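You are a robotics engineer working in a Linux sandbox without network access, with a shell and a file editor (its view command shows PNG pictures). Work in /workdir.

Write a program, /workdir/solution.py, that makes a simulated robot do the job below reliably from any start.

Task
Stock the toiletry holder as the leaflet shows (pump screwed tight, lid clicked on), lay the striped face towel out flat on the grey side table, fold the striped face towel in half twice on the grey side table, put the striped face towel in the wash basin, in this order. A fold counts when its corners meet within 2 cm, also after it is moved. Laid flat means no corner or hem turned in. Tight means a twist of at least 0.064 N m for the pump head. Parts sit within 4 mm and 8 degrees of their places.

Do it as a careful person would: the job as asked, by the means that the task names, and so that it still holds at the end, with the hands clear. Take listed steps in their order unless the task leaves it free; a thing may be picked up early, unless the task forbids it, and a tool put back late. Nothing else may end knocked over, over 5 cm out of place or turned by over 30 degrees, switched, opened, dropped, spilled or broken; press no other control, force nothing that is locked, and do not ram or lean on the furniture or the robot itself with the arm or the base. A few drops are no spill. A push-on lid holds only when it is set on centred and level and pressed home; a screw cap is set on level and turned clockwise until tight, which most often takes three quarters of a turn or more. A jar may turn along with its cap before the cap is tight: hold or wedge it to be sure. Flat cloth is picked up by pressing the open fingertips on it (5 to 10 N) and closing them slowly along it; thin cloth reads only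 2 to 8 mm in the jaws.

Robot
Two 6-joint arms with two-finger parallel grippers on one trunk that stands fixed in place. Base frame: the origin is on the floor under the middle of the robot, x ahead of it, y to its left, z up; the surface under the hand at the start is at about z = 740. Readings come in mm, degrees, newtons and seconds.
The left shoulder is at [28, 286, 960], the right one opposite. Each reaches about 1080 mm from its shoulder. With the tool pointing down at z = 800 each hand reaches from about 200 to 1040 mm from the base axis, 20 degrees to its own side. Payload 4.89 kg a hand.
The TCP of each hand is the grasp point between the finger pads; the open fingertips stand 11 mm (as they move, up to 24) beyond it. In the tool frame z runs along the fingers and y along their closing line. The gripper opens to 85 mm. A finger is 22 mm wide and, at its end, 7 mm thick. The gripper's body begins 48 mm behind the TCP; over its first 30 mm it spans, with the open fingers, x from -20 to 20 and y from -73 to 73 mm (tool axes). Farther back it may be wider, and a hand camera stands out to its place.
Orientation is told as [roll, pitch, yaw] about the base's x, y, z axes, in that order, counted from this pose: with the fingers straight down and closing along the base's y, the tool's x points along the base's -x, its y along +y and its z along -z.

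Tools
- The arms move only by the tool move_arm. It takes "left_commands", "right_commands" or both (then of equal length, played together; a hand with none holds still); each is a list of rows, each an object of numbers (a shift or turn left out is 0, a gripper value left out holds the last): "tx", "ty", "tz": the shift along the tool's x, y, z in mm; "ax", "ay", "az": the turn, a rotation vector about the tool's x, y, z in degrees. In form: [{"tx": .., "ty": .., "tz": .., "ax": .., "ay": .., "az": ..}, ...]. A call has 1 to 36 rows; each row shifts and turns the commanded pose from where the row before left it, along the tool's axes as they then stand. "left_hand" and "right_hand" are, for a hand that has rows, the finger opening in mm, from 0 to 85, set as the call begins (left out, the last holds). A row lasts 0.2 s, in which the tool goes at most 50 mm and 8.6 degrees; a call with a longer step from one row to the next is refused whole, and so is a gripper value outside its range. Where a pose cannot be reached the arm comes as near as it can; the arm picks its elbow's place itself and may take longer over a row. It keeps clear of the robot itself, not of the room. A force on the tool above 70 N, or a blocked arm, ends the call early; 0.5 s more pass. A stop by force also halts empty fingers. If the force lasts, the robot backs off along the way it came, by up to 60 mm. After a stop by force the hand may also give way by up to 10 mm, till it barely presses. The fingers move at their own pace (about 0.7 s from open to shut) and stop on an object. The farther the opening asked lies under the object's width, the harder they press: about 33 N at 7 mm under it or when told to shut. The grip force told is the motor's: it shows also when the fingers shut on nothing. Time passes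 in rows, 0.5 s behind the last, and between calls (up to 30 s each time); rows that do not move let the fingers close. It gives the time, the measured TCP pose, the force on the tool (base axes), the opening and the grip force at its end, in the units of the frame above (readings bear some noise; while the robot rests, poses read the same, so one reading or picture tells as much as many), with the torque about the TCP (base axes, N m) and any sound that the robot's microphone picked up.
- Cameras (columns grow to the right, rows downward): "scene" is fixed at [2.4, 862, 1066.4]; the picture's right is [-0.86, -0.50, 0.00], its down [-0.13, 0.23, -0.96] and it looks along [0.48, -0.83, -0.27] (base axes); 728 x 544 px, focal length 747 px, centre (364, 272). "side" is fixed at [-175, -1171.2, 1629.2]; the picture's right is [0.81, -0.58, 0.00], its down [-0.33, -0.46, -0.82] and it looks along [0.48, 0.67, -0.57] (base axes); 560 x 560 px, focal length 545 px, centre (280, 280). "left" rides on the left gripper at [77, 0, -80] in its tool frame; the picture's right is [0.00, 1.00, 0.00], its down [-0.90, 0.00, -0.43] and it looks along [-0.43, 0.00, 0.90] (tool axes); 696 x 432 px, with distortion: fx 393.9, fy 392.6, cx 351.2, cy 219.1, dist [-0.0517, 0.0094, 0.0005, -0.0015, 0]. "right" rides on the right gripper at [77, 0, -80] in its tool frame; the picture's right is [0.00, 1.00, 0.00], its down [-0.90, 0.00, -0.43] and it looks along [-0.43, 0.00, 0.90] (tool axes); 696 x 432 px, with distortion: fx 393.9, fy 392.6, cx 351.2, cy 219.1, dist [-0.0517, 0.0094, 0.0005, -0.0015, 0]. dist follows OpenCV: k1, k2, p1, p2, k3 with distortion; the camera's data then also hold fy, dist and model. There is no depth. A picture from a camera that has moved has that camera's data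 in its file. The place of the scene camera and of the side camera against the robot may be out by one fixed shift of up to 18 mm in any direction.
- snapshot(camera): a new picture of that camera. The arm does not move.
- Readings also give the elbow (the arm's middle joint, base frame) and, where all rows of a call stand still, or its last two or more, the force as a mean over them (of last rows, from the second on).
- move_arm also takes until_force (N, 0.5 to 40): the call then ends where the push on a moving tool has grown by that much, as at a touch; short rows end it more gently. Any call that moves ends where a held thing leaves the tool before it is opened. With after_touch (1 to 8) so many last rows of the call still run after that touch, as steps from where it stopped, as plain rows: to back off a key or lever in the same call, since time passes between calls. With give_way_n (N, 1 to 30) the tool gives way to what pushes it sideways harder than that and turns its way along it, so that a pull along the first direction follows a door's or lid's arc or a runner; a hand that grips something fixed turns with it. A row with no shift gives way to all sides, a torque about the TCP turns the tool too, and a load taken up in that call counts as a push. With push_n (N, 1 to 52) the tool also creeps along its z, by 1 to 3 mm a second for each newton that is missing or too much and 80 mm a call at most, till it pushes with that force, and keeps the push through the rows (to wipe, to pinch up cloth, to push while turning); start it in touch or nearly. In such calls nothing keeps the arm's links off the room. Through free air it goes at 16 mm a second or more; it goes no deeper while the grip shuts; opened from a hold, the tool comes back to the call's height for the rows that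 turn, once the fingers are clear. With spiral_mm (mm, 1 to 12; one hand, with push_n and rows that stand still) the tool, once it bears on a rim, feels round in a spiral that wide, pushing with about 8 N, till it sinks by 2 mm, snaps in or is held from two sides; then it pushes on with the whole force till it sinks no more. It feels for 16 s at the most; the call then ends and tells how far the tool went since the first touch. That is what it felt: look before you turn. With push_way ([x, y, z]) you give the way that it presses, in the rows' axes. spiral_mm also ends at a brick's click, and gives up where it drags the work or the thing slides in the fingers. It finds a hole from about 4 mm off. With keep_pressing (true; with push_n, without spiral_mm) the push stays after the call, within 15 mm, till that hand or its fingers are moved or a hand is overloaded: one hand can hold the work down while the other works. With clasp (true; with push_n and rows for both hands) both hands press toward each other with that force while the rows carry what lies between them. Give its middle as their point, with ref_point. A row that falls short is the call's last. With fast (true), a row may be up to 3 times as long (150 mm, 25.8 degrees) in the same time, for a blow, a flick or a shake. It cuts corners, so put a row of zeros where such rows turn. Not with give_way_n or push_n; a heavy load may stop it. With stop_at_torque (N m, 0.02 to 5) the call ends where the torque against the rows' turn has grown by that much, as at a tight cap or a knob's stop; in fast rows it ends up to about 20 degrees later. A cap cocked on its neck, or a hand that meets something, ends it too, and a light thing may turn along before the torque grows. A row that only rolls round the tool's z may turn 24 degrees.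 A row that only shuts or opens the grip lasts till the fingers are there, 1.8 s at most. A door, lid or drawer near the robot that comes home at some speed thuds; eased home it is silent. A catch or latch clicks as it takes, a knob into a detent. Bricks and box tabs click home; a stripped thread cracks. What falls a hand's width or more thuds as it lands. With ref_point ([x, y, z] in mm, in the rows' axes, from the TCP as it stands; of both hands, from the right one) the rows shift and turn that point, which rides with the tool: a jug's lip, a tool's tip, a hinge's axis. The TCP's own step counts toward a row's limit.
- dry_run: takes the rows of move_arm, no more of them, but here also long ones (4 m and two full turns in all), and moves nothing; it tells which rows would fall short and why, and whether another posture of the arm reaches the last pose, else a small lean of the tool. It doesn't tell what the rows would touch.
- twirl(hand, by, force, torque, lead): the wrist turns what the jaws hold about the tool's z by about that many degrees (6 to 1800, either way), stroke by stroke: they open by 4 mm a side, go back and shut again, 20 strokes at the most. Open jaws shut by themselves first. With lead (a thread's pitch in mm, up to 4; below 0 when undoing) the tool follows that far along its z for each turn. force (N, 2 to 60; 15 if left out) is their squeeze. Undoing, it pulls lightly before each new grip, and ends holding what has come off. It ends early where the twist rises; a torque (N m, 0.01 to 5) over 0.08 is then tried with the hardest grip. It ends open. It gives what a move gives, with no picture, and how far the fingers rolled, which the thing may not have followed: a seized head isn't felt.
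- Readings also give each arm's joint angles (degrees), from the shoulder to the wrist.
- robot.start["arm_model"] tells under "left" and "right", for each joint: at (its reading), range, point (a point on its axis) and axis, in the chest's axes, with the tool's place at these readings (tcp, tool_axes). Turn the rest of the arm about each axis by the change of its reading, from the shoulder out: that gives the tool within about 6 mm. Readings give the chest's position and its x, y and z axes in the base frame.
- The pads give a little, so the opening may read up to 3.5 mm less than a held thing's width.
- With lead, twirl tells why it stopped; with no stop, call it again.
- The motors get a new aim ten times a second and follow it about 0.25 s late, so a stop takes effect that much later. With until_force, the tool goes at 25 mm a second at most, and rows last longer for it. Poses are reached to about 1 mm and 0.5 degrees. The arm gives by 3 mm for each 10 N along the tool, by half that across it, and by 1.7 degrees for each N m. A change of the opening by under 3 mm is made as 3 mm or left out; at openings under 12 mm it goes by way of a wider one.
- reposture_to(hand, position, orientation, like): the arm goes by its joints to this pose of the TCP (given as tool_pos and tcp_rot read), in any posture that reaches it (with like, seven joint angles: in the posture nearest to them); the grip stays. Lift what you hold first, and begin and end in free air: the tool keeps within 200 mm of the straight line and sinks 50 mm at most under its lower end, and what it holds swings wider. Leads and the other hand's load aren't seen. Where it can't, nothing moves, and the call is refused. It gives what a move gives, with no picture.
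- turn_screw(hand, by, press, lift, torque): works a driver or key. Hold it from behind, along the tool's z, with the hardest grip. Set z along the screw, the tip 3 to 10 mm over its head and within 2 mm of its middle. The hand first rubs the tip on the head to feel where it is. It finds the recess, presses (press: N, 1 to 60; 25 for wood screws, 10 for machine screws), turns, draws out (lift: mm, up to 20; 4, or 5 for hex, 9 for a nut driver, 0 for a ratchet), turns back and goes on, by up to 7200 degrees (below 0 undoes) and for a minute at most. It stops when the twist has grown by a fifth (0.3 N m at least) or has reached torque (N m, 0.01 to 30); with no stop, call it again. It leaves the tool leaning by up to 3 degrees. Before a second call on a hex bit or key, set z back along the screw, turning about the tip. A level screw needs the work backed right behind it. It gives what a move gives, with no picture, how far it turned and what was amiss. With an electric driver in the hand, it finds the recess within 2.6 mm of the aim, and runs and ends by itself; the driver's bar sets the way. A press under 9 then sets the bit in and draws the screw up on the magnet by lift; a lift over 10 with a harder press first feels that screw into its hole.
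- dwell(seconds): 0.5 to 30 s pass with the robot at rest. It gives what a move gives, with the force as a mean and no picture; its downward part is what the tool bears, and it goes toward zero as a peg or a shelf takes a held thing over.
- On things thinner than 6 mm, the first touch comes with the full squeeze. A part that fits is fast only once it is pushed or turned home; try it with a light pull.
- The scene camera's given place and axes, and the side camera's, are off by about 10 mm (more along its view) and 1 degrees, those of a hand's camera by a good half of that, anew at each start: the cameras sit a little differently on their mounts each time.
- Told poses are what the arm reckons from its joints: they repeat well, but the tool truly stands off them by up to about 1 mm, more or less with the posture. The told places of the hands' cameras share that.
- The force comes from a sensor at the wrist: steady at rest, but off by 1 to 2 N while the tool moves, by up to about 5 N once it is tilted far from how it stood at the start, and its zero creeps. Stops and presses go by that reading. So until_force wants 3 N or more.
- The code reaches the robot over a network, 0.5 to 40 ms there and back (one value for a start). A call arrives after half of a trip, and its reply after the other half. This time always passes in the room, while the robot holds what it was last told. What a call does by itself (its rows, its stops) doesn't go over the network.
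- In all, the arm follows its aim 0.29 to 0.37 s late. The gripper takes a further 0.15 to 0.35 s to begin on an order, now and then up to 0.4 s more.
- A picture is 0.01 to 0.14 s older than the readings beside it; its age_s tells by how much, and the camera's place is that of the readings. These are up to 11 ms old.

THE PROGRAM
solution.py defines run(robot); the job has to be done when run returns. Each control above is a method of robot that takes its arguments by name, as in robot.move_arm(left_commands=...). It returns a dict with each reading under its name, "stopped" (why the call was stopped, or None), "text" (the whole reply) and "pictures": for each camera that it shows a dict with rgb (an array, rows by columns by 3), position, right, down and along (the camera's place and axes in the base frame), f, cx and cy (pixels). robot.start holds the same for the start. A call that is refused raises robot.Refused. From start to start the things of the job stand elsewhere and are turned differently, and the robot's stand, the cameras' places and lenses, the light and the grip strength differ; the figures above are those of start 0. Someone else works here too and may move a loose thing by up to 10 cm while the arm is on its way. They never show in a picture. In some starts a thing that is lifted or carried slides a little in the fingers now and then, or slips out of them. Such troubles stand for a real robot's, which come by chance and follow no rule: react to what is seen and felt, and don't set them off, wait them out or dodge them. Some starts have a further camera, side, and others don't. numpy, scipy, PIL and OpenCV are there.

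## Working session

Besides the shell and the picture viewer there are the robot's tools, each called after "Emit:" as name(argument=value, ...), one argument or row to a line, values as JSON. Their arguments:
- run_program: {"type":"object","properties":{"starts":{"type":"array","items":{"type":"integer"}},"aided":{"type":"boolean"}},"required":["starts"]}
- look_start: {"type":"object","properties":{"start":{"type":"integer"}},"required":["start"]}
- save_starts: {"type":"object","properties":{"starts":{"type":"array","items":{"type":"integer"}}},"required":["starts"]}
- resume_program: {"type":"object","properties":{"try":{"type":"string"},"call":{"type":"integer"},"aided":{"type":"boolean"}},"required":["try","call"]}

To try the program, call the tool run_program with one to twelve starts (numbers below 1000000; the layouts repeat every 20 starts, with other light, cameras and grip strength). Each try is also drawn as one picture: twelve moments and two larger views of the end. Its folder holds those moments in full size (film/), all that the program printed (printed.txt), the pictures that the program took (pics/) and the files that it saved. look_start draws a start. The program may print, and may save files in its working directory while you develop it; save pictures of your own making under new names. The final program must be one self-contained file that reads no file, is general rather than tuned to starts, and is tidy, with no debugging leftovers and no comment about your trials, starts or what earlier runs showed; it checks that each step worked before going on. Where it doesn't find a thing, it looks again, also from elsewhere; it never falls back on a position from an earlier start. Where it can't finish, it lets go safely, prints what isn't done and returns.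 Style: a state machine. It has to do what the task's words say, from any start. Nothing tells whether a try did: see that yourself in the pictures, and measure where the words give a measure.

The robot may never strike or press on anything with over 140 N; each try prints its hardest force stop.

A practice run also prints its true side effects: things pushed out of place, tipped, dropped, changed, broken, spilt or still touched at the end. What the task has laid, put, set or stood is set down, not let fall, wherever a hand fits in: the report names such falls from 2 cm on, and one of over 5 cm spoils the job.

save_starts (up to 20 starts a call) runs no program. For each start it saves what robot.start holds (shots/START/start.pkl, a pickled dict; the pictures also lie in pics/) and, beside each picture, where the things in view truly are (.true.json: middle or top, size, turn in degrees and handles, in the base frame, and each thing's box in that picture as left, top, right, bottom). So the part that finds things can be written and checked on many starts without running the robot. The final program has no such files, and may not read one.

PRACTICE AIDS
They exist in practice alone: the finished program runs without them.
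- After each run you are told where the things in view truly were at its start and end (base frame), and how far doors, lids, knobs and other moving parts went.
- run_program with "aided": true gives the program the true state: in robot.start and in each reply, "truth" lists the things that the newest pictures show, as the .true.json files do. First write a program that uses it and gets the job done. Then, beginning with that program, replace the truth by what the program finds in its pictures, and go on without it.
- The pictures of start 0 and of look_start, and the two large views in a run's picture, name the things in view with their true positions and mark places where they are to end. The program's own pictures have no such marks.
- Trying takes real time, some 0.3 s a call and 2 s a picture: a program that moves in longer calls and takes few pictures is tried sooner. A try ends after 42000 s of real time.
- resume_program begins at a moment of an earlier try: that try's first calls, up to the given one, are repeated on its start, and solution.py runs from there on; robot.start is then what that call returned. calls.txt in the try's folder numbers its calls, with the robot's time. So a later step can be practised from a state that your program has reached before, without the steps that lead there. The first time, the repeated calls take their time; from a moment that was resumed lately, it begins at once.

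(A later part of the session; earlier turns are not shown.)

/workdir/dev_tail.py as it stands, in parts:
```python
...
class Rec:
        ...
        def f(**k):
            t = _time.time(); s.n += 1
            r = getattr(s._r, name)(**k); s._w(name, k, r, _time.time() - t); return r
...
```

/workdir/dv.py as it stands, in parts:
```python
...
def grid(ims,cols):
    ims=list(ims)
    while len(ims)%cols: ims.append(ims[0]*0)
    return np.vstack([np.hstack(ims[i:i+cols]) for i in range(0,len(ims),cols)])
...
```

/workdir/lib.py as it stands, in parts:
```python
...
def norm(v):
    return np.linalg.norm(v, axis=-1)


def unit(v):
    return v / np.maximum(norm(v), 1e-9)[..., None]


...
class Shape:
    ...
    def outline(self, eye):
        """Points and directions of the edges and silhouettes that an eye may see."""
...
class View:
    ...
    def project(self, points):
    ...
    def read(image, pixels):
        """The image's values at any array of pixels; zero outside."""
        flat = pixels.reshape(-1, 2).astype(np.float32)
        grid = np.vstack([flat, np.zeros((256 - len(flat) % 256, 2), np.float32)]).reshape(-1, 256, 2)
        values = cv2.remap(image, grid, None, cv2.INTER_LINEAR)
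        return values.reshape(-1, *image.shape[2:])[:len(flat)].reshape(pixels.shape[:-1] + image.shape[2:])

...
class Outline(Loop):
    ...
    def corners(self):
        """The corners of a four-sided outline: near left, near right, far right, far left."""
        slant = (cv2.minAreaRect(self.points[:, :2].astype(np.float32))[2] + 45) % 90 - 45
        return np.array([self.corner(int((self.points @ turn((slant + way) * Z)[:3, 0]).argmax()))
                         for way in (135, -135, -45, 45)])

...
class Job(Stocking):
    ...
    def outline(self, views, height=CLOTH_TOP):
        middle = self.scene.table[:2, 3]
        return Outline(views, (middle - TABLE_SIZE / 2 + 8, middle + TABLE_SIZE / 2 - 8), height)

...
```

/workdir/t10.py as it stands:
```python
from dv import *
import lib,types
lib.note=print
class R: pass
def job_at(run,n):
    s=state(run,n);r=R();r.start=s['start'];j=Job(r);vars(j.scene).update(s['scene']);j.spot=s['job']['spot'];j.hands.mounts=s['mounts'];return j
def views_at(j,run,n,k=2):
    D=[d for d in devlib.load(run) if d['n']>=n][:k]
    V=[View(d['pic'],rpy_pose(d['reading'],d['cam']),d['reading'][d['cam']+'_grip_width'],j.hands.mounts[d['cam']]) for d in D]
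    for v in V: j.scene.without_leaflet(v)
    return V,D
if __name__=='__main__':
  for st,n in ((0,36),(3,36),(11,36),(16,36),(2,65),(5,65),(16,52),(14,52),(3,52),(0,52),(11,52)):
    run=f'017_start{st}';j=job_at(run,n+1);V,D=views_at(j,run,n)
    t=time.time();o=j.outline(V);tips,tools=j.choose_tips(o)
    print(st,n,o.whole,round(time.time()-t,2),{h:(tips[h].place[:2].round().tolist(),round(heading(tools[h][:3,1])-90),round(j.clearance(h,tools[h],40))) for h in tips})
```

View /workdir/v/final030.png

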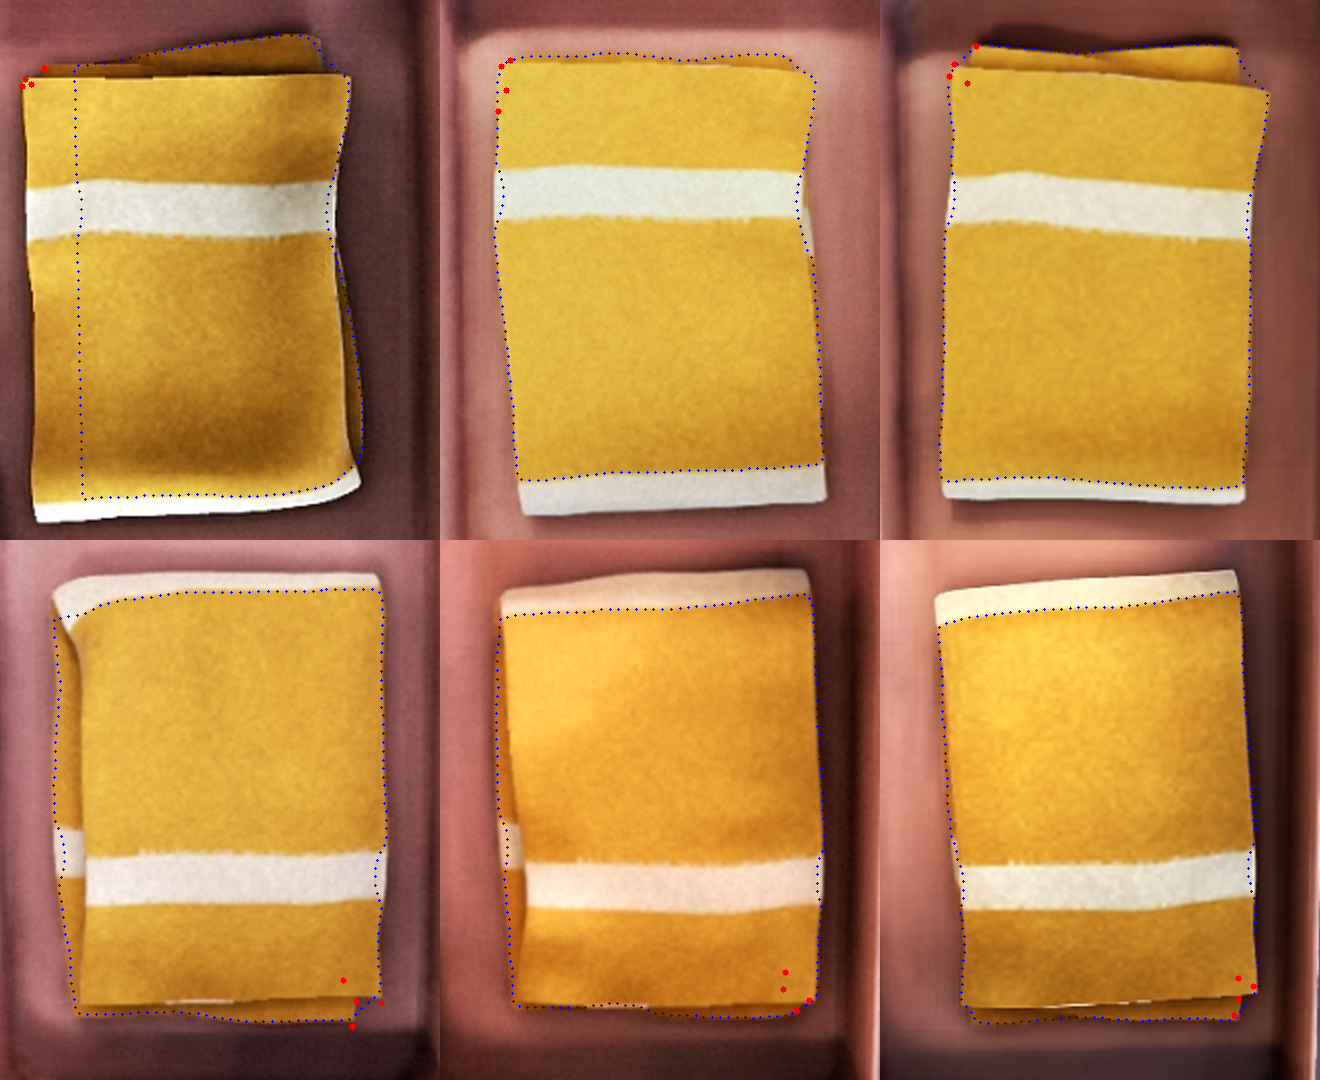

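```bash
cd /workdir; sed -n 140,380p prog/60_stock.py
```

```text
    def plan(self):
        """Plans to bring the part to its seat; else to a handier place; else to clear its neighbour away."""
        scene, name = self.scene, self.part
        bodies, pose = scene.bodies(name), scene.poses[name]
        seats = seat_poses(name, scene.poses[SEATS[name].parent])

        def to_seat(start):
            picks = picks_of(self.arm, bodies, name, start, HOLDS[name], self.shunned)
            return plan_move(self.arm, bodies, start, picks, seats, STARTING_TURN * (name == 'pump'))

        cost, self.grasp, self.goal = to_seat(pose)
        self.direct = not (cost > 11 and self.plan_shift(name, lambda place: to_seat(place)[0] < min(cost - 4, 13)))
        if self.grasp is None:
            self.direct = False
            in_the_way = (other for other in SEATS if other != name and other not in scene.seated and
                          any(picks_of(self.arm, scene.bodies(name, other), name, pose, HOLDS[name] + SHIFTING_HOLDS[name])))
            if not any(self.plan_shift(other, lambda place: norm(place_of(place) - place_of(pose)) > 110)
                       for other in in_the_way):
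                self.scene.forget(name)
                raise Setback(f'there is no way to take the {name}')
        note('plan', self.part, round(cost, 1), self.direct, self.grasp.width, self.grasp.opening, round(lean(pose @ self.grasp.tool)), round(lean(self.goal @ self.grasp.tool)))

    def take(self):
        """Looks at the part from close by, closes the fingers on it and lifts it."""
        self.takes[self.part] += 1
        if self.takes[self.part] > MOST_TAKES:
            return 'stuck'
        self.plan()
        hands, scene, name, grasp = self.hands, self.scene, self.part, self.grasp
        before = scene.poses[name]
        self.shunned.append(before @ grasp.tool)
        self.travel(backed(before @ grasp.tool, BACK_OFF), grasp.opening)
        if not scene.confirm(name, hands.snapshot()):
            self.shunned.pop()
            raise Setback(f'the {name} is not where it was')
        tool = scene.poses[name] @ grasp.tool
        self.move(backed(tool, 30))
        if hands.go(tool, step=5, until_force=6) and norm(place_of(hands.pose()) - place_of(tool)) > 2.5:
            raise Setback(f'the fingers met something on the way to the {name}')
        width = hands.grip(grasp.width - 8)
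        note('  grip', width, hands.readings['left_grip_force'], hands.force(), carry(inverse(tool), place_of(hands.pose())))
        if not -4.5 < width - grasp.width < 3:
            scene.forget(name)
            raise Setback(f'the fingers did not close on the {name} as planned')
        self.origin, self.holding, hands.sounds = hands.pose(), True, ''
        scene.seated.pop(name, None)
        self.grasp = grasp._replace(tool=inverse(scene.poses.pop(name)) @ self.origin)
        self.move(raised(self.origin, BACK_OFF), step=20, rest=1)
        return 'bring' if self.direct else 'put_aside'

    def held_pose(self):
        return self.hands.pose() @ inverse(self.grasp.tool)

    def check_hold(self, view):
        """Sees whether the part has slid down in the fingers."""
        shape, tool, expected = SHAPES[self.part], view.tool, self.held_pose()
        others, across = self.scene.things(), tool[:3, 1]
        level = unit(np.cross(across, -Z))
        axes = np.column_stack([level, across, np.cross(level, across)])
        _, share = fit(shape, expected, [view], others, (10,), (0.03, 0.03, 0.3, 0.1, 0.2, 0.1), axes)
        note('  hold', round(share, 2), self.hands.width())
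        if share == OUT_OF_SIGHT or share > 0.55:
            return
        guesses = [shift(slide * axes[:, 2]) @ expected for slide in (2, 5, 8, 12)]
        pose, best = max((fit(shape, guess, [view], others, (14, 10), (0.03, 0.3, 0.3, 0.1, 0.2, 5), axes)
                          for guess in guesses), key=share_of)
        note('    moved?', round(best, 2), (axes.T @ expected[:3, :3] @ turn_between(expected, pose)).round(1), (axes.T @ (place_of(pose) - place_of(expected))).round(1))
        if best > max(share + 0.2, 0.6):
            self.grasp = self.grasp._replace(tool=inverse(pose) @ tool)

    def bring(self):
        """Carries the part over its seat, and makes sure of both."""
        hands, scene, name = self.hands, self.scene, self.part
        seat = SEATS[name]
        seated = inverse(scene.poses[seat.parent]) @ self.goal

        def over(height):
            return scene.poses[seat.parent] @ seated @ shift(height * Z) @ self.grasp.tool

        clear = seat.depth - SHAPES[name].low[2] + 18
        self.travel(over(clear))
        view = hands.snapshot()
        self.check_hold(view)
        if not scene.confirm('bottle' if name == 'pump' else 'holder', view, [(SHAPES[name], self.held_pose())]):
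            raise Setback('the holder is not where it was')
        if hands.go(over(clear), over(seat.depth + 5), step=5, until_force=5):
            raise Setback(f'the {name} met something above its seat')
        self.goal = scene.poses[seat.parent] @ seated
        return 'seat'

    def height_over_goal(self):
        return carry(inverse(self.goal), place_of(self.held_pose()))[2]

    def push(self, force, rows=3, **options):
        """Pushes the held part along its seat's axis."""
        way = self.hands.pose()[:3, :3].T @ -self.goal[:3, 2]
        return self.hands.send({'left': [STILL] * rows}, push_n=force, push_way=way.tolist(), **options)

    def seat(self):
        """Lowers the part into its seat, feeling round for it if the part stops on the rim."""
        hands, name = self.hands, self.part
        margin = max(3, SEATS[name].depth / 3)
        touched = hands.go(self.goal @ shift(-9 * Z) @ self.grasp.tool, step=2, until_force=4)
        note('  seat', bool(touched), round(self.height_over_goal(), 1), hands.force())
        if not touched:
            raise Setback(f'the {name} found no seat')
        perched = self.height_over_goal() > margin + 1.5
        if self.height_over_goal() > margin and name != 'soap':
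            self.push(8, spiral_mm=5)
            note('  spiral', round(self.height_over_goal(), 1), carry(inverse(self.goal), place_of(self.held_pose())), hands.force(), hands.readings['text'][:200])
            perched = self.height_over_goal() > margin + 1.5
            if perched:
                raise Setback(f'the {name} does not go into its seat')
        if name == 'lid' and clicked(hands.sounds):
            self.scene.fastened.add(name)
        if name == 'pump':
            self.turned = 0.0
            pump = self.held_pose() @ shift(-1.5 * Z)
            hands.go(*(pump @ turn(-STARTING_TURN * part * Z) @ self.grasp.tool for part in np.linspace(0, 1, 6)))
            note('  started', hands.force(), hands.moment(), hands.readings['stopped'])
        self.release()
        if not perched:
            self.scene.seat(name, self.scene.poses[name])
        self.shunned = []
        return 'survey'

    def release(self):
        if self.holding:
            self.scene.poses[self.part], self.holding = self.held_pose(), False
        self.hands.grip(self.grasp.width + 10)
        self.move(backed(self.hands.pose(), BACK_OFF), step=20)

    def set_down(self, tool):
        """Lowers the held part from above the tool's pose until it rests, and lets it go."""
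        self.move(raised(tool, 16), step=15)
        self.hands.go(raised(tool, -12), step=2.5, until_force=3.5)
        self.release()

    def put_aside(self):
        self.travel(raised(self.goal @ self.grasp.tool, 40))
        self.check_hold(self.hands.snapshot())
        self.set_down(self.goal @ self.grasp.tool)
        self.shunned = []
        return 'survey'

    def screw(self):
        """Turns the pump from above by half turns, so that its nozzle stays between the fingers.

        It counts as fastened when a second visit, with a fresh grip, finds it just as tight.
        """
        hands, scene = self.hands, self.scene
        holder = scene.poses['holder']
        axis = frame(holder[:3, :3], carry(scene.poses['bottle'], (0, 0, 77 + finger_reach(29))))
        home = axis @ tool_pose((0, 0, 0), 90 - heading(holder[:3, 0]))
        stroke = 210 - (120 - heading(scene.poses['pump'][:3, 1])) % 180
        start = home @ turn((180 - stroke) * Z)
        self.travel(backed(start, BACK_OFF), 52)
        if not scene.confirm('holder', hands.snapshot()):
            raise Setback('the holder is not where it was')
        if hands.go(start, step=5, until_force=6):
            raise Setback('the fingers met something on the way to the pump')
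        before, tight = self.turned, False
        while not tight and self.turned < 1300:
            self.move(*self.arm.sweep(hands.pose(), start, 4), twist=22, fast=True, rest=1)
            if not 25 < hands.grip(21) < 32:
                raise Setback('the fingers did not close on the collar of the pump')
            wrist = hands.wrist()
            tight = self.tighten(wrist - stroke, 4.0 if before or self.turned + stroke > 600 else 10.0)
            self.turned += wrist - hands.wrist()
            note('  stroke', round(self.turned), tight, carry(inverse(start), place_of(hands.pose())), hands.force(), hands.moment())
            hands.grip(52)
            start, stroke = home, 180
        self.move(backed(hands.pose(), BACK_OFF), step=20)
        on_thread = tight and self.turned > LEAST_TURN
        if on_thread and self.turned < before + 35:
            scene.fastened.add('pump')
        scene.seat('pump', scene.poses['pump'] @ turn((before - self.turned) * Z))
        return 'survey' if on_thread else 'take'

    def tighten(self, last_wrist, pace):
        """Turns the held collar until the wrist is at an angle; says whether it got tight on the way."""
        hands = self.hands
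        zero = hands.moment()[2]
        while hands.wrist() > last_wrist + 5:
            rows = [{'az': pace}] * math.ceil((hands.wrist() - last_wrist) / pace - 0.4)
            if hands.send({'left': rows}, push_n=5, stop_at_torque=0.08) is None:
                break
            twists = []
            while len(twists) < 2 or twists[-1] > 0.04 and len(twists) < 10:
                hands.send({'left': [{'az': 3.0}]})
                twists.append(hands.moment()[2] - zero)
                note('    step', hands.wrist(), round(twists[-1], 2))
                if sum(twists[-2:]) > 2 * TIGHT:
                    return True
        return False

    def press(self):
        """Presses the lid with the fingertips on both sides of its spout, until it is heard to click."""
        hands, scene = self.hands, self.scene
        self.goal = lid = scene.poses['lid']
        bodies = scene.bodies('lid', 'beaker')
        tools = [lid @ tool_pose((0, 0, 10.8 + finger_reach(33)), yaw) for yaw in ANY_TURN]
        tool = min(tools, key=lambda tool: pose_cost(self.arm, bodies, tool, 33, 33))
        self.travel(backed(tool, 45), 33)
        if not scene.confirm('lid', hands.snapshot()):
            raise Setback('the lid is not where it was')
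        self.move(backed(tool, 12))
        if not hands.go(backed(tool, -6), step=3, until_force=4):
            raise Setback('the fingers did not find the lid')
        for force in (12, 20, 30, 40, 50):
            if not clicked(hands.sounds):
                self.push(force, 4)
                note('  press', force, hands.force(), carry(inverse(tool), place_of(hands.pose())), hands.sounds)
        hands.go(backed(tool, 45), step=15, opening=38)
        if not clicked(hands.sounds):
            return 'take'
        scene.fastened.add('lid')
        scene.seat('lid', lid)
        return 'survey'

    def put_back(self):
        """After a setback: puts back what the hand still holds, and draws the hand away."""
        hands = self.hands
        if self.holding and hands.width() > self.grasp.width - 4.5:
            hands.go(raised(hands.pose(), 60), step=20)
            self.travel(raised(self.origin, 45))
            self.set_down(self.origin)
        elif hands.pose()[2, 3] < 950:
            self.holding = False
            hands.grip(hands.width() + 12)
            hands.go(backed(hands.pose(), 45), step=15)
        self.holding = False
        return 'survey' if self.scene.board is not None else 'map_table'
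```

```bash
cd /workdir; cat > t40.py <<'E'
import json,glob,sys,re,numpy as np,collections
from scipy.spatial.transform import Rotation as Ro
for run in sorted(glob.glob(f'runs/{sys.argv[1]}_*')):
    L=[json.loads(l) for l in open(run+'/log.jsonl')];T={};odd=collections.Counter();fm=0
    for d in L:
        r=d['reply']
        for t in r.get('truth') or []: T[t['name']]=t
        for w in ('leant','lean','blocked','thud','crack','limit at 70','left the tool','out of reach','scrap'):
            if w in r.get('text',''): odd[w]+=1
        if r.get('heard'): odd[str(r['heard'])]+=1
        fm=max(fm,*(np.linalg.norm(r.get(h+'_ft_force',[0])) for h in('left','right')))
    N=open(run+'/notes.txt').read()
    print(run[5:],dict(odd),'maxF',round(fm))
    print('    ',[l.strip()[:60] for l in N.split('\n') if l.startswith('!!')])
    if T:
        H=T['toiletry holder'];R=Ro.from_euler('z',-H['yaw'],degrees=True)
        print('    ',*[f"{k.split()[-1]}{R.apply(np.subtract(T[k]['centre'],H['centre'])).round().astype(int).tolist()}t{T[k].get('tilt')}y{(T[k]['yaw']-H['yaw']+180)%360-180:.0f}" for k in('body wash bottle','pump head','soap dish','guest soap','sipping beaker','spout lid')])
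    print('    ',[re.sub(r'np.float64','',l.strip())[:70] for l in N.split('\n') if 'screw' in l or 'turned' in l or 'tight' in l][:8])
E
python t40.py 030
```

```text
030_start61 {'snap': 1, 'left the tool': 1, 'out of reach': 5} maxF 23
     ['!! the fingers met something on the way to the pump']
     bottle[-80, 0, 33]t0y178 head[-79, 4, 63]t0y162 dish[-5, 0, 1]t0y0 soap[-5, 0, 15]t0y-180 beaker[74, 0, 27]t0y143 lid[74, 0, 69]t0y-9
     ['== screw pump 113 159.9', '== screw pump 149 233.9']
030_start62 {'out of reach': 1, 'snap': 1} maxF 19
     []
     bottle[-79, 0, 33]t0y-92 head[-80, -4, 63]t0y-5 dish[-5, -1, 1]t0y0 soap[-5, -1, 15]t0y-180 beaker[74, 1, 27]t0y-121 lid[74, 1, 69]t0y-29
     ['== screw pump 82 121.1', '== screw pump 120 197.7']
030_start63 {'left the tool': 1, 'snap': 1} maxF 20
     ['!! the hand was stopped: stopped in row 4 (left hand): the h']
     bottle[-81, -1, 34]t1y0 head[-84, 1, 64]t1y-107 dish[-5, 0, 0]t1y1 soap[-4, 1, 14]t1y-179 beaker[74, 2, 25]t1y-100 lid[74, 2, 66]t1y-141
     ['== screw pump 62 110.4', '== screw pump 98 186.1']
030_start65 {'snap': 1} maxF 13
     []
     bottle[-80, 0, 33]t0y179 head[-78, 4, 63]t0y150 dish[-5, 1, 1]t0y-180 soap[-4, 0, 15]t0y1 beaker[74, 0, 27]t0y125 lid[74, 0, 69]t0y173
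     ['== screw pump 61 90.7', '== screw pump 97 167.0']
030_start67 {'snap': 1, 'left the tool': 2} maxF 20
     []
     bottle[-80, -1, 34]t1y88 head[-76, 0, 64]t1y99 dish[-6, 0, 1]t1y-180 soap[-4, 1, 15]t1y-180 beaker[74, 1, 25]t1y-69 lid[75, 1, 67]t1y117
     ['== screw pump 61 87.8', '== screw pump 94 155.3']
030_start68 {'snap': 1, 'left the tool': 1} maxF 18
     []
     bottle[-80, 1, 33]t0y87 head[-84, 2, 63]t0y-108 dish[-5, 0, 1]t0y-1 soap[-6, 0, 15]t0y0 beaker[73, 0, 27]t0y127 lid[73, 0, 69]t0y-7
     ['== screw pump 61 91.3', '== screw pump 98 169.1']
030_start69 {'snap': 1} maxF 18
     ['!! the dish is not where it was']
     bottle[-80, -1, 33]t0y178 head[-78, 3, 63]t0y150 dish[-6, -1, 1]t0y0 soap[-5, -2, 15]t0y-180 beaker[75, -1, 27]t0y59 lid[75, -1, 69]t0y-6
     ['== screw pump 61 89.6', '== screw pump 98 170.8']
030_start72 {'out of reach': 2, 'blocked': 1, 'snap': 1} maxF 18
     ['!! the hand was stopped: out of reach', '!! the soap is not where it was']
     bottle[-80, -1, 33]t0y88 head[-80, -4, 63]t0y0 dish[-5, 0, 1]t0y-179 soap[-5, 1, 15]t0y1 beaker[75, 1, 27]t0y-53 lid[75, 1, 69]t0y-18
     ['== screw pump 85 134.9', '== screw pump 120 207.7']
030_start73 {'snap': 1, 'left the tool': 2} maxF 20
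     ['!! the dish is not where it was', '!! the fingers did not catch the cloth']
     bottle[-80, 0, 33]t0y178 head[-84, 1, 63]t0y-108 dish[-6, 1, 1]t0y-180 soap[-6, 1, 15]t0y-179 beaker[73, 1, 27]t0y83 lid[73, 1, 69]t0y-12
     ['== screw pump 84 159.8', '== screw pump 120 234.3']
030_start74 {'snap': 1, 'limit at 70': 2, 'left the tool': 2} maxF 33
     ['!! the fingers did not catch the cloth', '!! the fingers did not catch the cloth', '!! the fingers did not catch the cloth', '!! the fingers did not catch the cloth', '!! the fingers did not catch the cloth', '!! the fingers did not catch the cloth', '!! the fingers did not catch the cloth', '!! the fingers did not catch the cloth', '!! the fingers did not catch the cloth', '!! the fingers did not catch the cloth', '!! the fingers did not catch the cloth', '!! the fingers did not catch the cloth', '!! the fingers did not catch the cloth', '!! the fingers did not catch the cloth']
     bottle[-81, 1, 31]t1y-92 head[-79, 3, 61]t1y137 dish[-5, 0, 0]t1y-180 soap[-6, -1, 14]t1y-180 beaker[74, -1, 28]t1y155 lid[73, -1, 69]t1y34
     ['== screw pump 78 142.6', '== screw pump 110 209.5']
030_start76 {'snap': 1} maxF 21
     []
     bottle[-80, 0, 33]t0y179 head[-83, -2, 63]t0y-61 dish[-6, 1, 1]t0y0 soap[-6, 1, 15]t0y0 beaker[75, 1, 27]t0y1 lid[75, 1, 69]t0y1
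     ['== screw pump 61 90.5', '== screw pump 93 157.1']
030_start77 {'snap': 1} maxF 19
     []
     bottle[-80, 1, 33]t0y-91 head[-80, -2, 63]t0y0 dish[-5, 0, 1]t0y-180 soap[-5, 2, 15]t0y179 beaker[73, 0, 27]t0y128 lid[73, 0, 69]t0y-24
     ['== screw pump 61 88.2', '== screw pump 100 168.6']
```

```bash
cd /workdir; python - <<'E'
import json
for run in ('030_start72','030_start61','030_start62'):
  for l in open(f'runs/{run}/log.jsonl'):
    d=json.loads(l);r=d['reply'];t=r.get('text','')
    if 'blocked' in t or 'out of reach' in t:
        print(run,d['n'],{k:v for k,v in d['args'].items() if 'commands' not in k},r['left_tool_pos'],r['left_tcp_rot'],r['left_joint angles'],r['right_tool_pos'],[x[:330] for x in t.split('\n') if 'blocked' in x or 'reach' in x])
E
grep -n -B12 -A14 'out of reach' runs/030_start72/notes.txt | cut -c1-150; grep -n -B8 -A3 'met something' runs/030_start61/notes.txt | cut -c1-150; grep -h 'stroke\|step' runs/030_start6[1-3]/notes.txt | cut -c1-60 | tr '\n' ';' | sed 's/  */ /g' | cut -c1-2500
```

```text
030_start72 74 {} [563.3, 369.2, 855.4] [0.7, -65.5, 68.3] [15.5, 35.8, 0.0, 124.6, 171.9, 155.0, 76.9] [420.3, -519.4, 1100.5] ["left hand out of reach, approached as far as the arm can: row 2 (row 2: the arm would meet the robot's body; short by 18.0 mm and 0.0 degrees)"]
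030_start72 76 {} [563.3, 369.2, 855.4] [0.7, -65.5, 68.4] [15.5, 35.8, 0.0, 124.6, 171.9, 155.0, 76.9] [420.2, -519.5, 1100.5] ["stopped in row 1 (left hand): the arm was blocked (arm near the robot's body); the commanded pose is now the measured one"]
030_start72 77 {} [563.2, 369.1, 897.7] [0.8, -65.5, 68.3] [15.5, 29.4, 0.0, 124.6, 165.5, 154.9, 76.9] [420.2, -519.4, 1100.5] ["left hand out of reach, approached as far as the arm can: row 2 (row 2: the arm would meet the robot's body; short by 28.0 mm and 0.0 degrees)"]
030_start61 348 {'left_hand': 24.0, 'right_hand': 24.0} [327.9, -41.1, 776.9] [-1.4, 1.5, 60.3] [44.8, 26.4, 0.0, 119.7, 147.8, 88.9, 105.1] [327.1, -244.7, 776.8] ["left hand out of reach, approached as far as the arm can: row 1 (row 1: the arm can't take that pose from this posture; short by 0.0 mm and 3.0 degrees)"]
030_start61 405 {} [316.4, 73.7, 770.5] [-0.2, 0.0, 60.0] [35.4, 18.4, 0.0, 135.1, 153.7, 90.0, 95.4] [320.6, -350.7, 774.4] ["right hand out of reach, approached as far as the arm can: row 1 (row 1: the arm would meet the robot's body; short by 7.0 mm and 0.0 degrees)"]
030_start61 426 {} [316.4, 62.3, 770.2] [-0.3, 0.1, 60.0] [36.6, 19.3, 0.0, 133.8, 153.4, 90.0, 96.6] [319.2, -339.4, 771.8] ["right hand out of reach, approached as far as the arm can: row 1 (row 1: the arm would meet the robot's body; short by 4.0 mm and 0.0 degrees)"]
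030_start61 451 {} [314.9, 59.2, 771.6] [0.5, 0.1, 60.0] [37.0, 19.2, 0.0, 133.0, 151.7, 89.9, 96.9] [318.2, -338.8, 772.7] ["right hand out of reach, approached as far as the arm can: row 1 (row 1: the arm would meet the robot's body; short by 4.0 mm and 0.0 degrees)"]
030_start61 472 {} [315.5, 58.3, 771.0] [-0.2, 0.0, 60.0] [37.2, 19.4, 0.0, 133.3, 152.9, 90.1, 97.2] [318.8, -336.4, 771.1] ["right hand out of reach, approached as far as the arm can: row 1 (row 1: the arm would meet the robot's body; short by 4.0 mm and 0.0 degrees)"]
030_start62 74 {} [549.0, 341.0, 896.6] [0.0, -65.1, 65.8] [19.0, 28.5, 0.0, 126.3, 165.8, 154.6, 77.8] [419.4, -519.6, 1100.3] ["left hand out of reach, approached as far as the arm can: row 1 (row 1: the arm would meet the robot's body; short by 19.0 mm and 0.0 degrees)"]
48-    moved? 0.51 [ 0.  -0.1 -0. ] [-0.  -0.5  0.1]
49-  confirm bottle 0.54 0.8 0.6 [-0.3  1.3  0. ] [-0.  -0.  -1.4]
50-== seat pump 69 105.1
51-  seat True 6.9 [-0.5  0.9  0. ]
52-  spiral 0.3 [3.75 2.23 0.29] [-0.9  1.4 -0.4] time: 118.8
53-left_tool_pos: [578.5, 384.2, 849.0]
54-left_tcp_rot: [0.9, -66.0, 98.2]
55-left_ft_force: [-0.9, 1.4, -0.4]
56-left_mean force: [-1.48, 1.19, 6.1]
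57-left_moment: [0.09, 0.04, -0.1]
58-left_grip_width: 
59-  started [-1.   1.9  3. ] [0.07 0.16 0.07] None
60:!! the hand was stopped: out of reach
61-== recover pump 74 123.5
62-== survey pump 76 125.4
63-  track holder 0.57 0.93 [ 1.7 -0.  -0. ]
64-  track lid 0.67 0.99 [ 0.  0. -0.]
65-  track beaker 0.65 0.92 [-0.2 -0.1  0.2]
66-  track soap 0.91 0.95 [ 0.2 -0.1  0. ]
67-  track dish 0.54 0.95 [ 0.1 -0.1 -0. ]
68-  track pump 0.33 0.99 [1.5 2.9 0.3]
69-  sits bottle 0.51 0.52 1.0 0.73
70-  misfit pump [ 0.3 -0.1  0.4] 1.9
71-== screw pump 85 134.9
72-  confirm holder 0.64 0.91 0.1 [-0.1  0.1 -0. ] [-0. -0. -0.]
73-  stroke 60 False [ 0.18 -0.23  0.27] [-0.9 -0.2  4.9] [-0.01  0.11  0.02]
74-  stroke 240 False [-0.38 -0.04  3.17] [-0.4  0.3  2.5] [-0.09  0.01  0.02]
34-  track soap 0.94 0.89 [ 0.  -0.   0.7]
35-  track dish 0.68 0.81 [-0.1  0.3  0.5]
36-  track pump 0.58 0.85 [-0.2  0.1  0.6]
37-  sits bottle 0.48 0.52 0.7 0.66
38-== take pump 55 74.6
39-shift pump 4.6 6 [392.24 304.07 765.26] 90
40-plan pump inf False 6 16 3 3
41-  confirm pump 0.54 0.6 0.4 [ 0.1 -0.4 -0. ] [ 0.3  0.  -0.1]
42:!! the fingers met something on the way to the pump
43-== recover pump 59 80.8
44-== survey pump 61 83.5
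45-  track holder 0.6 0.93 [ 0.1 -0.2 -0. ]
 stroke 50 False [-0.86 -0.93 0.93] [-3.1 -2.3 5.5] [-0.0; stroke 230 False [-0.73 0.06 3.23] [-1.5 -1.1 2.8] [0.1; stroke 410 False [-0.13 -0.04 1.43] [-0.5 0.5 3. ] [-0.; stroke 590 False [ 0.07 -0.84 1.53] [-1.9 -0.1 4.8] [0.0; step 0.6 0.08; step -2.5 0.1; step -5.5 0.12; stroke 683 True [0.17 0.26 2.33] [-0.1 -0.6 -0.3] [ 0.07 -; step -17.1 0.13; step -20.3 0.13; stroke 690 True [-1.13 -0.42 0.74] [-0.3 -0.9 0. ] [ 0.0; stroke 50 False [-0.02 -1.11 0.19] [-0.1 -1. 3.5] [0. ; stroke 230 False [0.69 0.06 1.49] [-1.5 -3.5 4.1] [-0.01 ; stroke 410 False [-0.31 0.25 3.59] [-2.2 -3.1 3.5] [0.0; stroke 590 False [-0.21 -0.05 3.39] [-1.7 -2.7 3.6] [-0.; step -17.4 0.03; step -20.3 0.09; step -23.3 0.11; step -26.6 0.08; step -29.3 0.21; stroke 696 True [-0.81 -0.55 2.09] [-0.1 -2.2 0.5] [0.09; step -27.8 0.28; stroke 699 True [-0.09 -0.34 0.01] [ 1.2 -1.2 0.8] [0.1 ; stroke 130 False [-0.02 -0.34 1.62] [-0.2 0.2 4.1] [-0.; stroke 310 False [ 0.37 -0.59 4. ] [0.1 0.6 3.9] [-0.09 ; stroke 490 False [0.37 0.43 3.67] [ 1. -1.5 4.2] [-0.08 ; stroke 670 False [-0.03 0.31 4.06] [ 1.1 -2.4 3.4] [-0.; step 77.9 0.12; step 75.0 0.11; stroke 685 True [-0.43 -0.04 3.24] [ 0.5 0.1 -0.8] [ 0.0; step 69.3 0.03; step 66.5 0.13; step 64.0 0.24; stroke 694 True [-0.14 -0.5 -0.31] [ 0.6 -1.3 -0.5] [-0.0;
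```

```bash
cd /workdir; cat > t41.py <<'E'
import glob,sys,re,numpy as np
for run in sorted(glob.glob(f'runs/{sys.argv[1]}_*')):
    N=open(run+'/notes.txt').read().split('\n')
    for i,l in enumerate(N):
        if l.startswith('== fold_long'):
            k=max(j for j in range(i) if N[j].startswith('  >> lay') or N[j].startswith('  >> trail'))
            c=np.array([list(map(int,m.split(','))) for m in re.findall(r'\(([-\d,]+)\)',N[k])],float)
            d=[np.linalg.norm((c[a]-c[(a+1)%4])[:2]) for a in range(4)]
            print(run[5:],N[k][8:],np.round(d),N[i-1].split(']]')[1])
E
python t41.py 030; python t41.py 027; export OMP_NUM_THREADS=1; cat > t42.py <<'E'
from t10 import *
import sys
ims=[]
for run in sorted(glob.glob(f'runs/{sys.argv[1]}_*')):
    run=run[5:];f=sorted(glob.glob(f'runs/{run}/state_*_fold_long.pkl'))
    if not f: continue
    n=int(f[0].split('state_')[1].split('_')[0])
    j=job_at(run,n);V,D=views_at(j,run,n-1,2)
    o=j.outline(V);C=o.corners();row=[]
    for c,v in ((C[0],V[0]),(C[1],V[1]),(C[2],V[1]),(C[3],V[0])):
        im=cv2.resize(v.rgb[:,:,::-1],None,fx=1.5,fy=1.5,interpolation=cv2.INTER_CUBIC);im=cv2.copyMakeBorder(im,100,100,100,100,0)
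        u=(v.project(c+12*unit(o.middle-c))*1.5).astype(int)+100
        row.append(im[u[1]-55:u[1]+55,u[0]-55:u[0]+55] if min(u)>55 and u[0]<im.shape[1]-55 and u[1]<im.shape[0]-55 else np.zeros((110,110,3),np.uint8))
    im=np.ascontiguousarray(np.hstack(row));cv2.putText(im,run[-2:],(2,14),0,.5,(255,255,255));ims.append(im)
cv2.imwrite('v/flat.png',grid(ims,2))
E
python t42.py 030
```

```text
030_start61  (583,-344,3) (574,71,3) (303,62,4) (313,-343,16) spread 493 1.0 [415. 271. 405. 270.]  8.3 [287. 422.]
030_start62  (611,160,3) (601,-255,4) (329,-251,7) (334,155,9) spread 498 1.0 [415. 272. 406. 277.]  9.5 [286. 423.]
030_start63  (682,40,3) (662,-371,10) (392,-367,5) (405,40,9) spread 500 0.99 [411. 270. 407. 277.]  9.4 [283. 420.]
030_start65  (688,197,3) (677,-215,4) (409,-214,14) (411,195,8) spread 497 1.0 [412. 268. 409. 277.]  8.4 [285. 422.]
030_start67  (680,112,3) (666,-305,3) (400,-303,7) (403,103,9) spread 501 0.98 [417. 266. 406. 277.]  11.4 [282. 419.]
030_start68  (691,126,3) (696,-291,4) (424,-289,15) (415,113,9) spread 493 1.0 [417. 272. 402. 276.]  7.6 [286. 422.]
030_start69  (671,205,3) (661,-208,4) (393,-204,16) (394,200,9) spread 495 0.99 [413. 268. 404. 277.]  7.0 [284. 423.]
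030_start72  (623,161,3) (608,-252,4) (339,-250,7) (345,158,8) spread 500 1.0 [413. 269. 408. 278.]  9.9 [287. 422.]
030_start73  (351,170,4) (354,-236,15) (623,-240,3) (625,176,3) spread 493 1.0 [406. 269. 416. 274.]  8.7 [285. 421.]
030_start74  (707,179,3) (703,-237,3) (430,-235,6) (437,169,6) spread 498 0.98 [416. 273. 404. 270.]  11.4 [282. 423.]
030_start74  (722,172,3) (731,-242,3) (459,-246,7) (450,165,4) spread 495 1.0 [414. 272. 411. 272.]  8.4 [284. 422.]
030_start76  (574,220,3) (565,-194,4) (294,-193,8) (297,216,9) spread 499 1.0 [414. 271. 409. 277.]  8.3 [285. 422.]
030_start77  (681,164,3) (671,-250,4) (402,-247,13) (403,159,8) spread 497 1.0 [414. 269. 406. 278.]  9.7 [287. 423.]
027_start40  (636,43,3) (624,-367,16) (356,-370,6) (359,39,9) spread 499 1.0 [410. 268. 409. 277.]  8.8 [284. 419.]
027_start40  (625,-375,7) (632,42,3) (356,42,4) (349,-369,7) spread 499 1.0 [417. 276. 411. 276.]  5.7 [284. 420.]
027_start40  (354,38,6) (349,-371,8) (625,-378,4) (628,34,4) spread 496 1.0 [409. 276. 412. 274.]  5.9 [283. 419.]
027_start41  (590,61,3) (579,-351,4) (312,-345,17) (314,59,9) spread 492 1.0 [412. 267. 404. 276.]  7.6 [285. 421.]
027_start44  (734,80,3) (723,-335,4) (452,-327,9) (461,81,9) spread 495 1.0 [415. 271. 408. 273.]  5.7 [282. 425.]
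027_start46  (686,206,3) (667,-206,4) (400,-198,16) (409,206,9) spread 495 1.0 [412. 267. 404. 277.]  9.3 [286. 427.]
027_start46  (380,-179,6) (407,225,7) (683,215,3) (648,-200,3) spread 497 0.99 [405. 276. 416. 269.]  12.1 [289. 422.]
027_start46  (667,225,3) (662,-192,9) (398,-195,10) (393,203,10) spread 499 0.98 [417. 264. 398. 275.]  12.4 [285. 423.]
027_start50  (674,218,3) (667,-200,5) (396,-193,5) (402,216,13) spread 496 1.0 [418. 271. 409. 272.]  7.1 [285. 422.]
027_start50  (407,-204,9) (406,206,12) (682,211,3) (680,-207,3) spread 498 1.0 [410. 276. 418. 273.]  7.0 [285. 421.]
027_start51  (591,108,3) (583,-306,4) (314,-302,16) (313,102,9) spread 495 1.0 [414. 269. 404. 278.]  8.7 [286. 423.]
027_start55  (629,93,3) (598,-320,15) (343,-299,25) (350,95,9) spread 485 0.99 [414. 256. 394. 279.]  9.9 [285. 421.]
027_start58  (580,113,3) (553,-304,4) (288,-288,16) (302,116,9) spread 496 1.0 [418. 265. 404. 278.]  6.2 [283. 424.]
027_start59  (689,190,3) (679,-222,4) (407,-222,7) (412,189,9) spread 499 1.0 [412. 272. 411. 277.]  8.8 [286. 423.]
```

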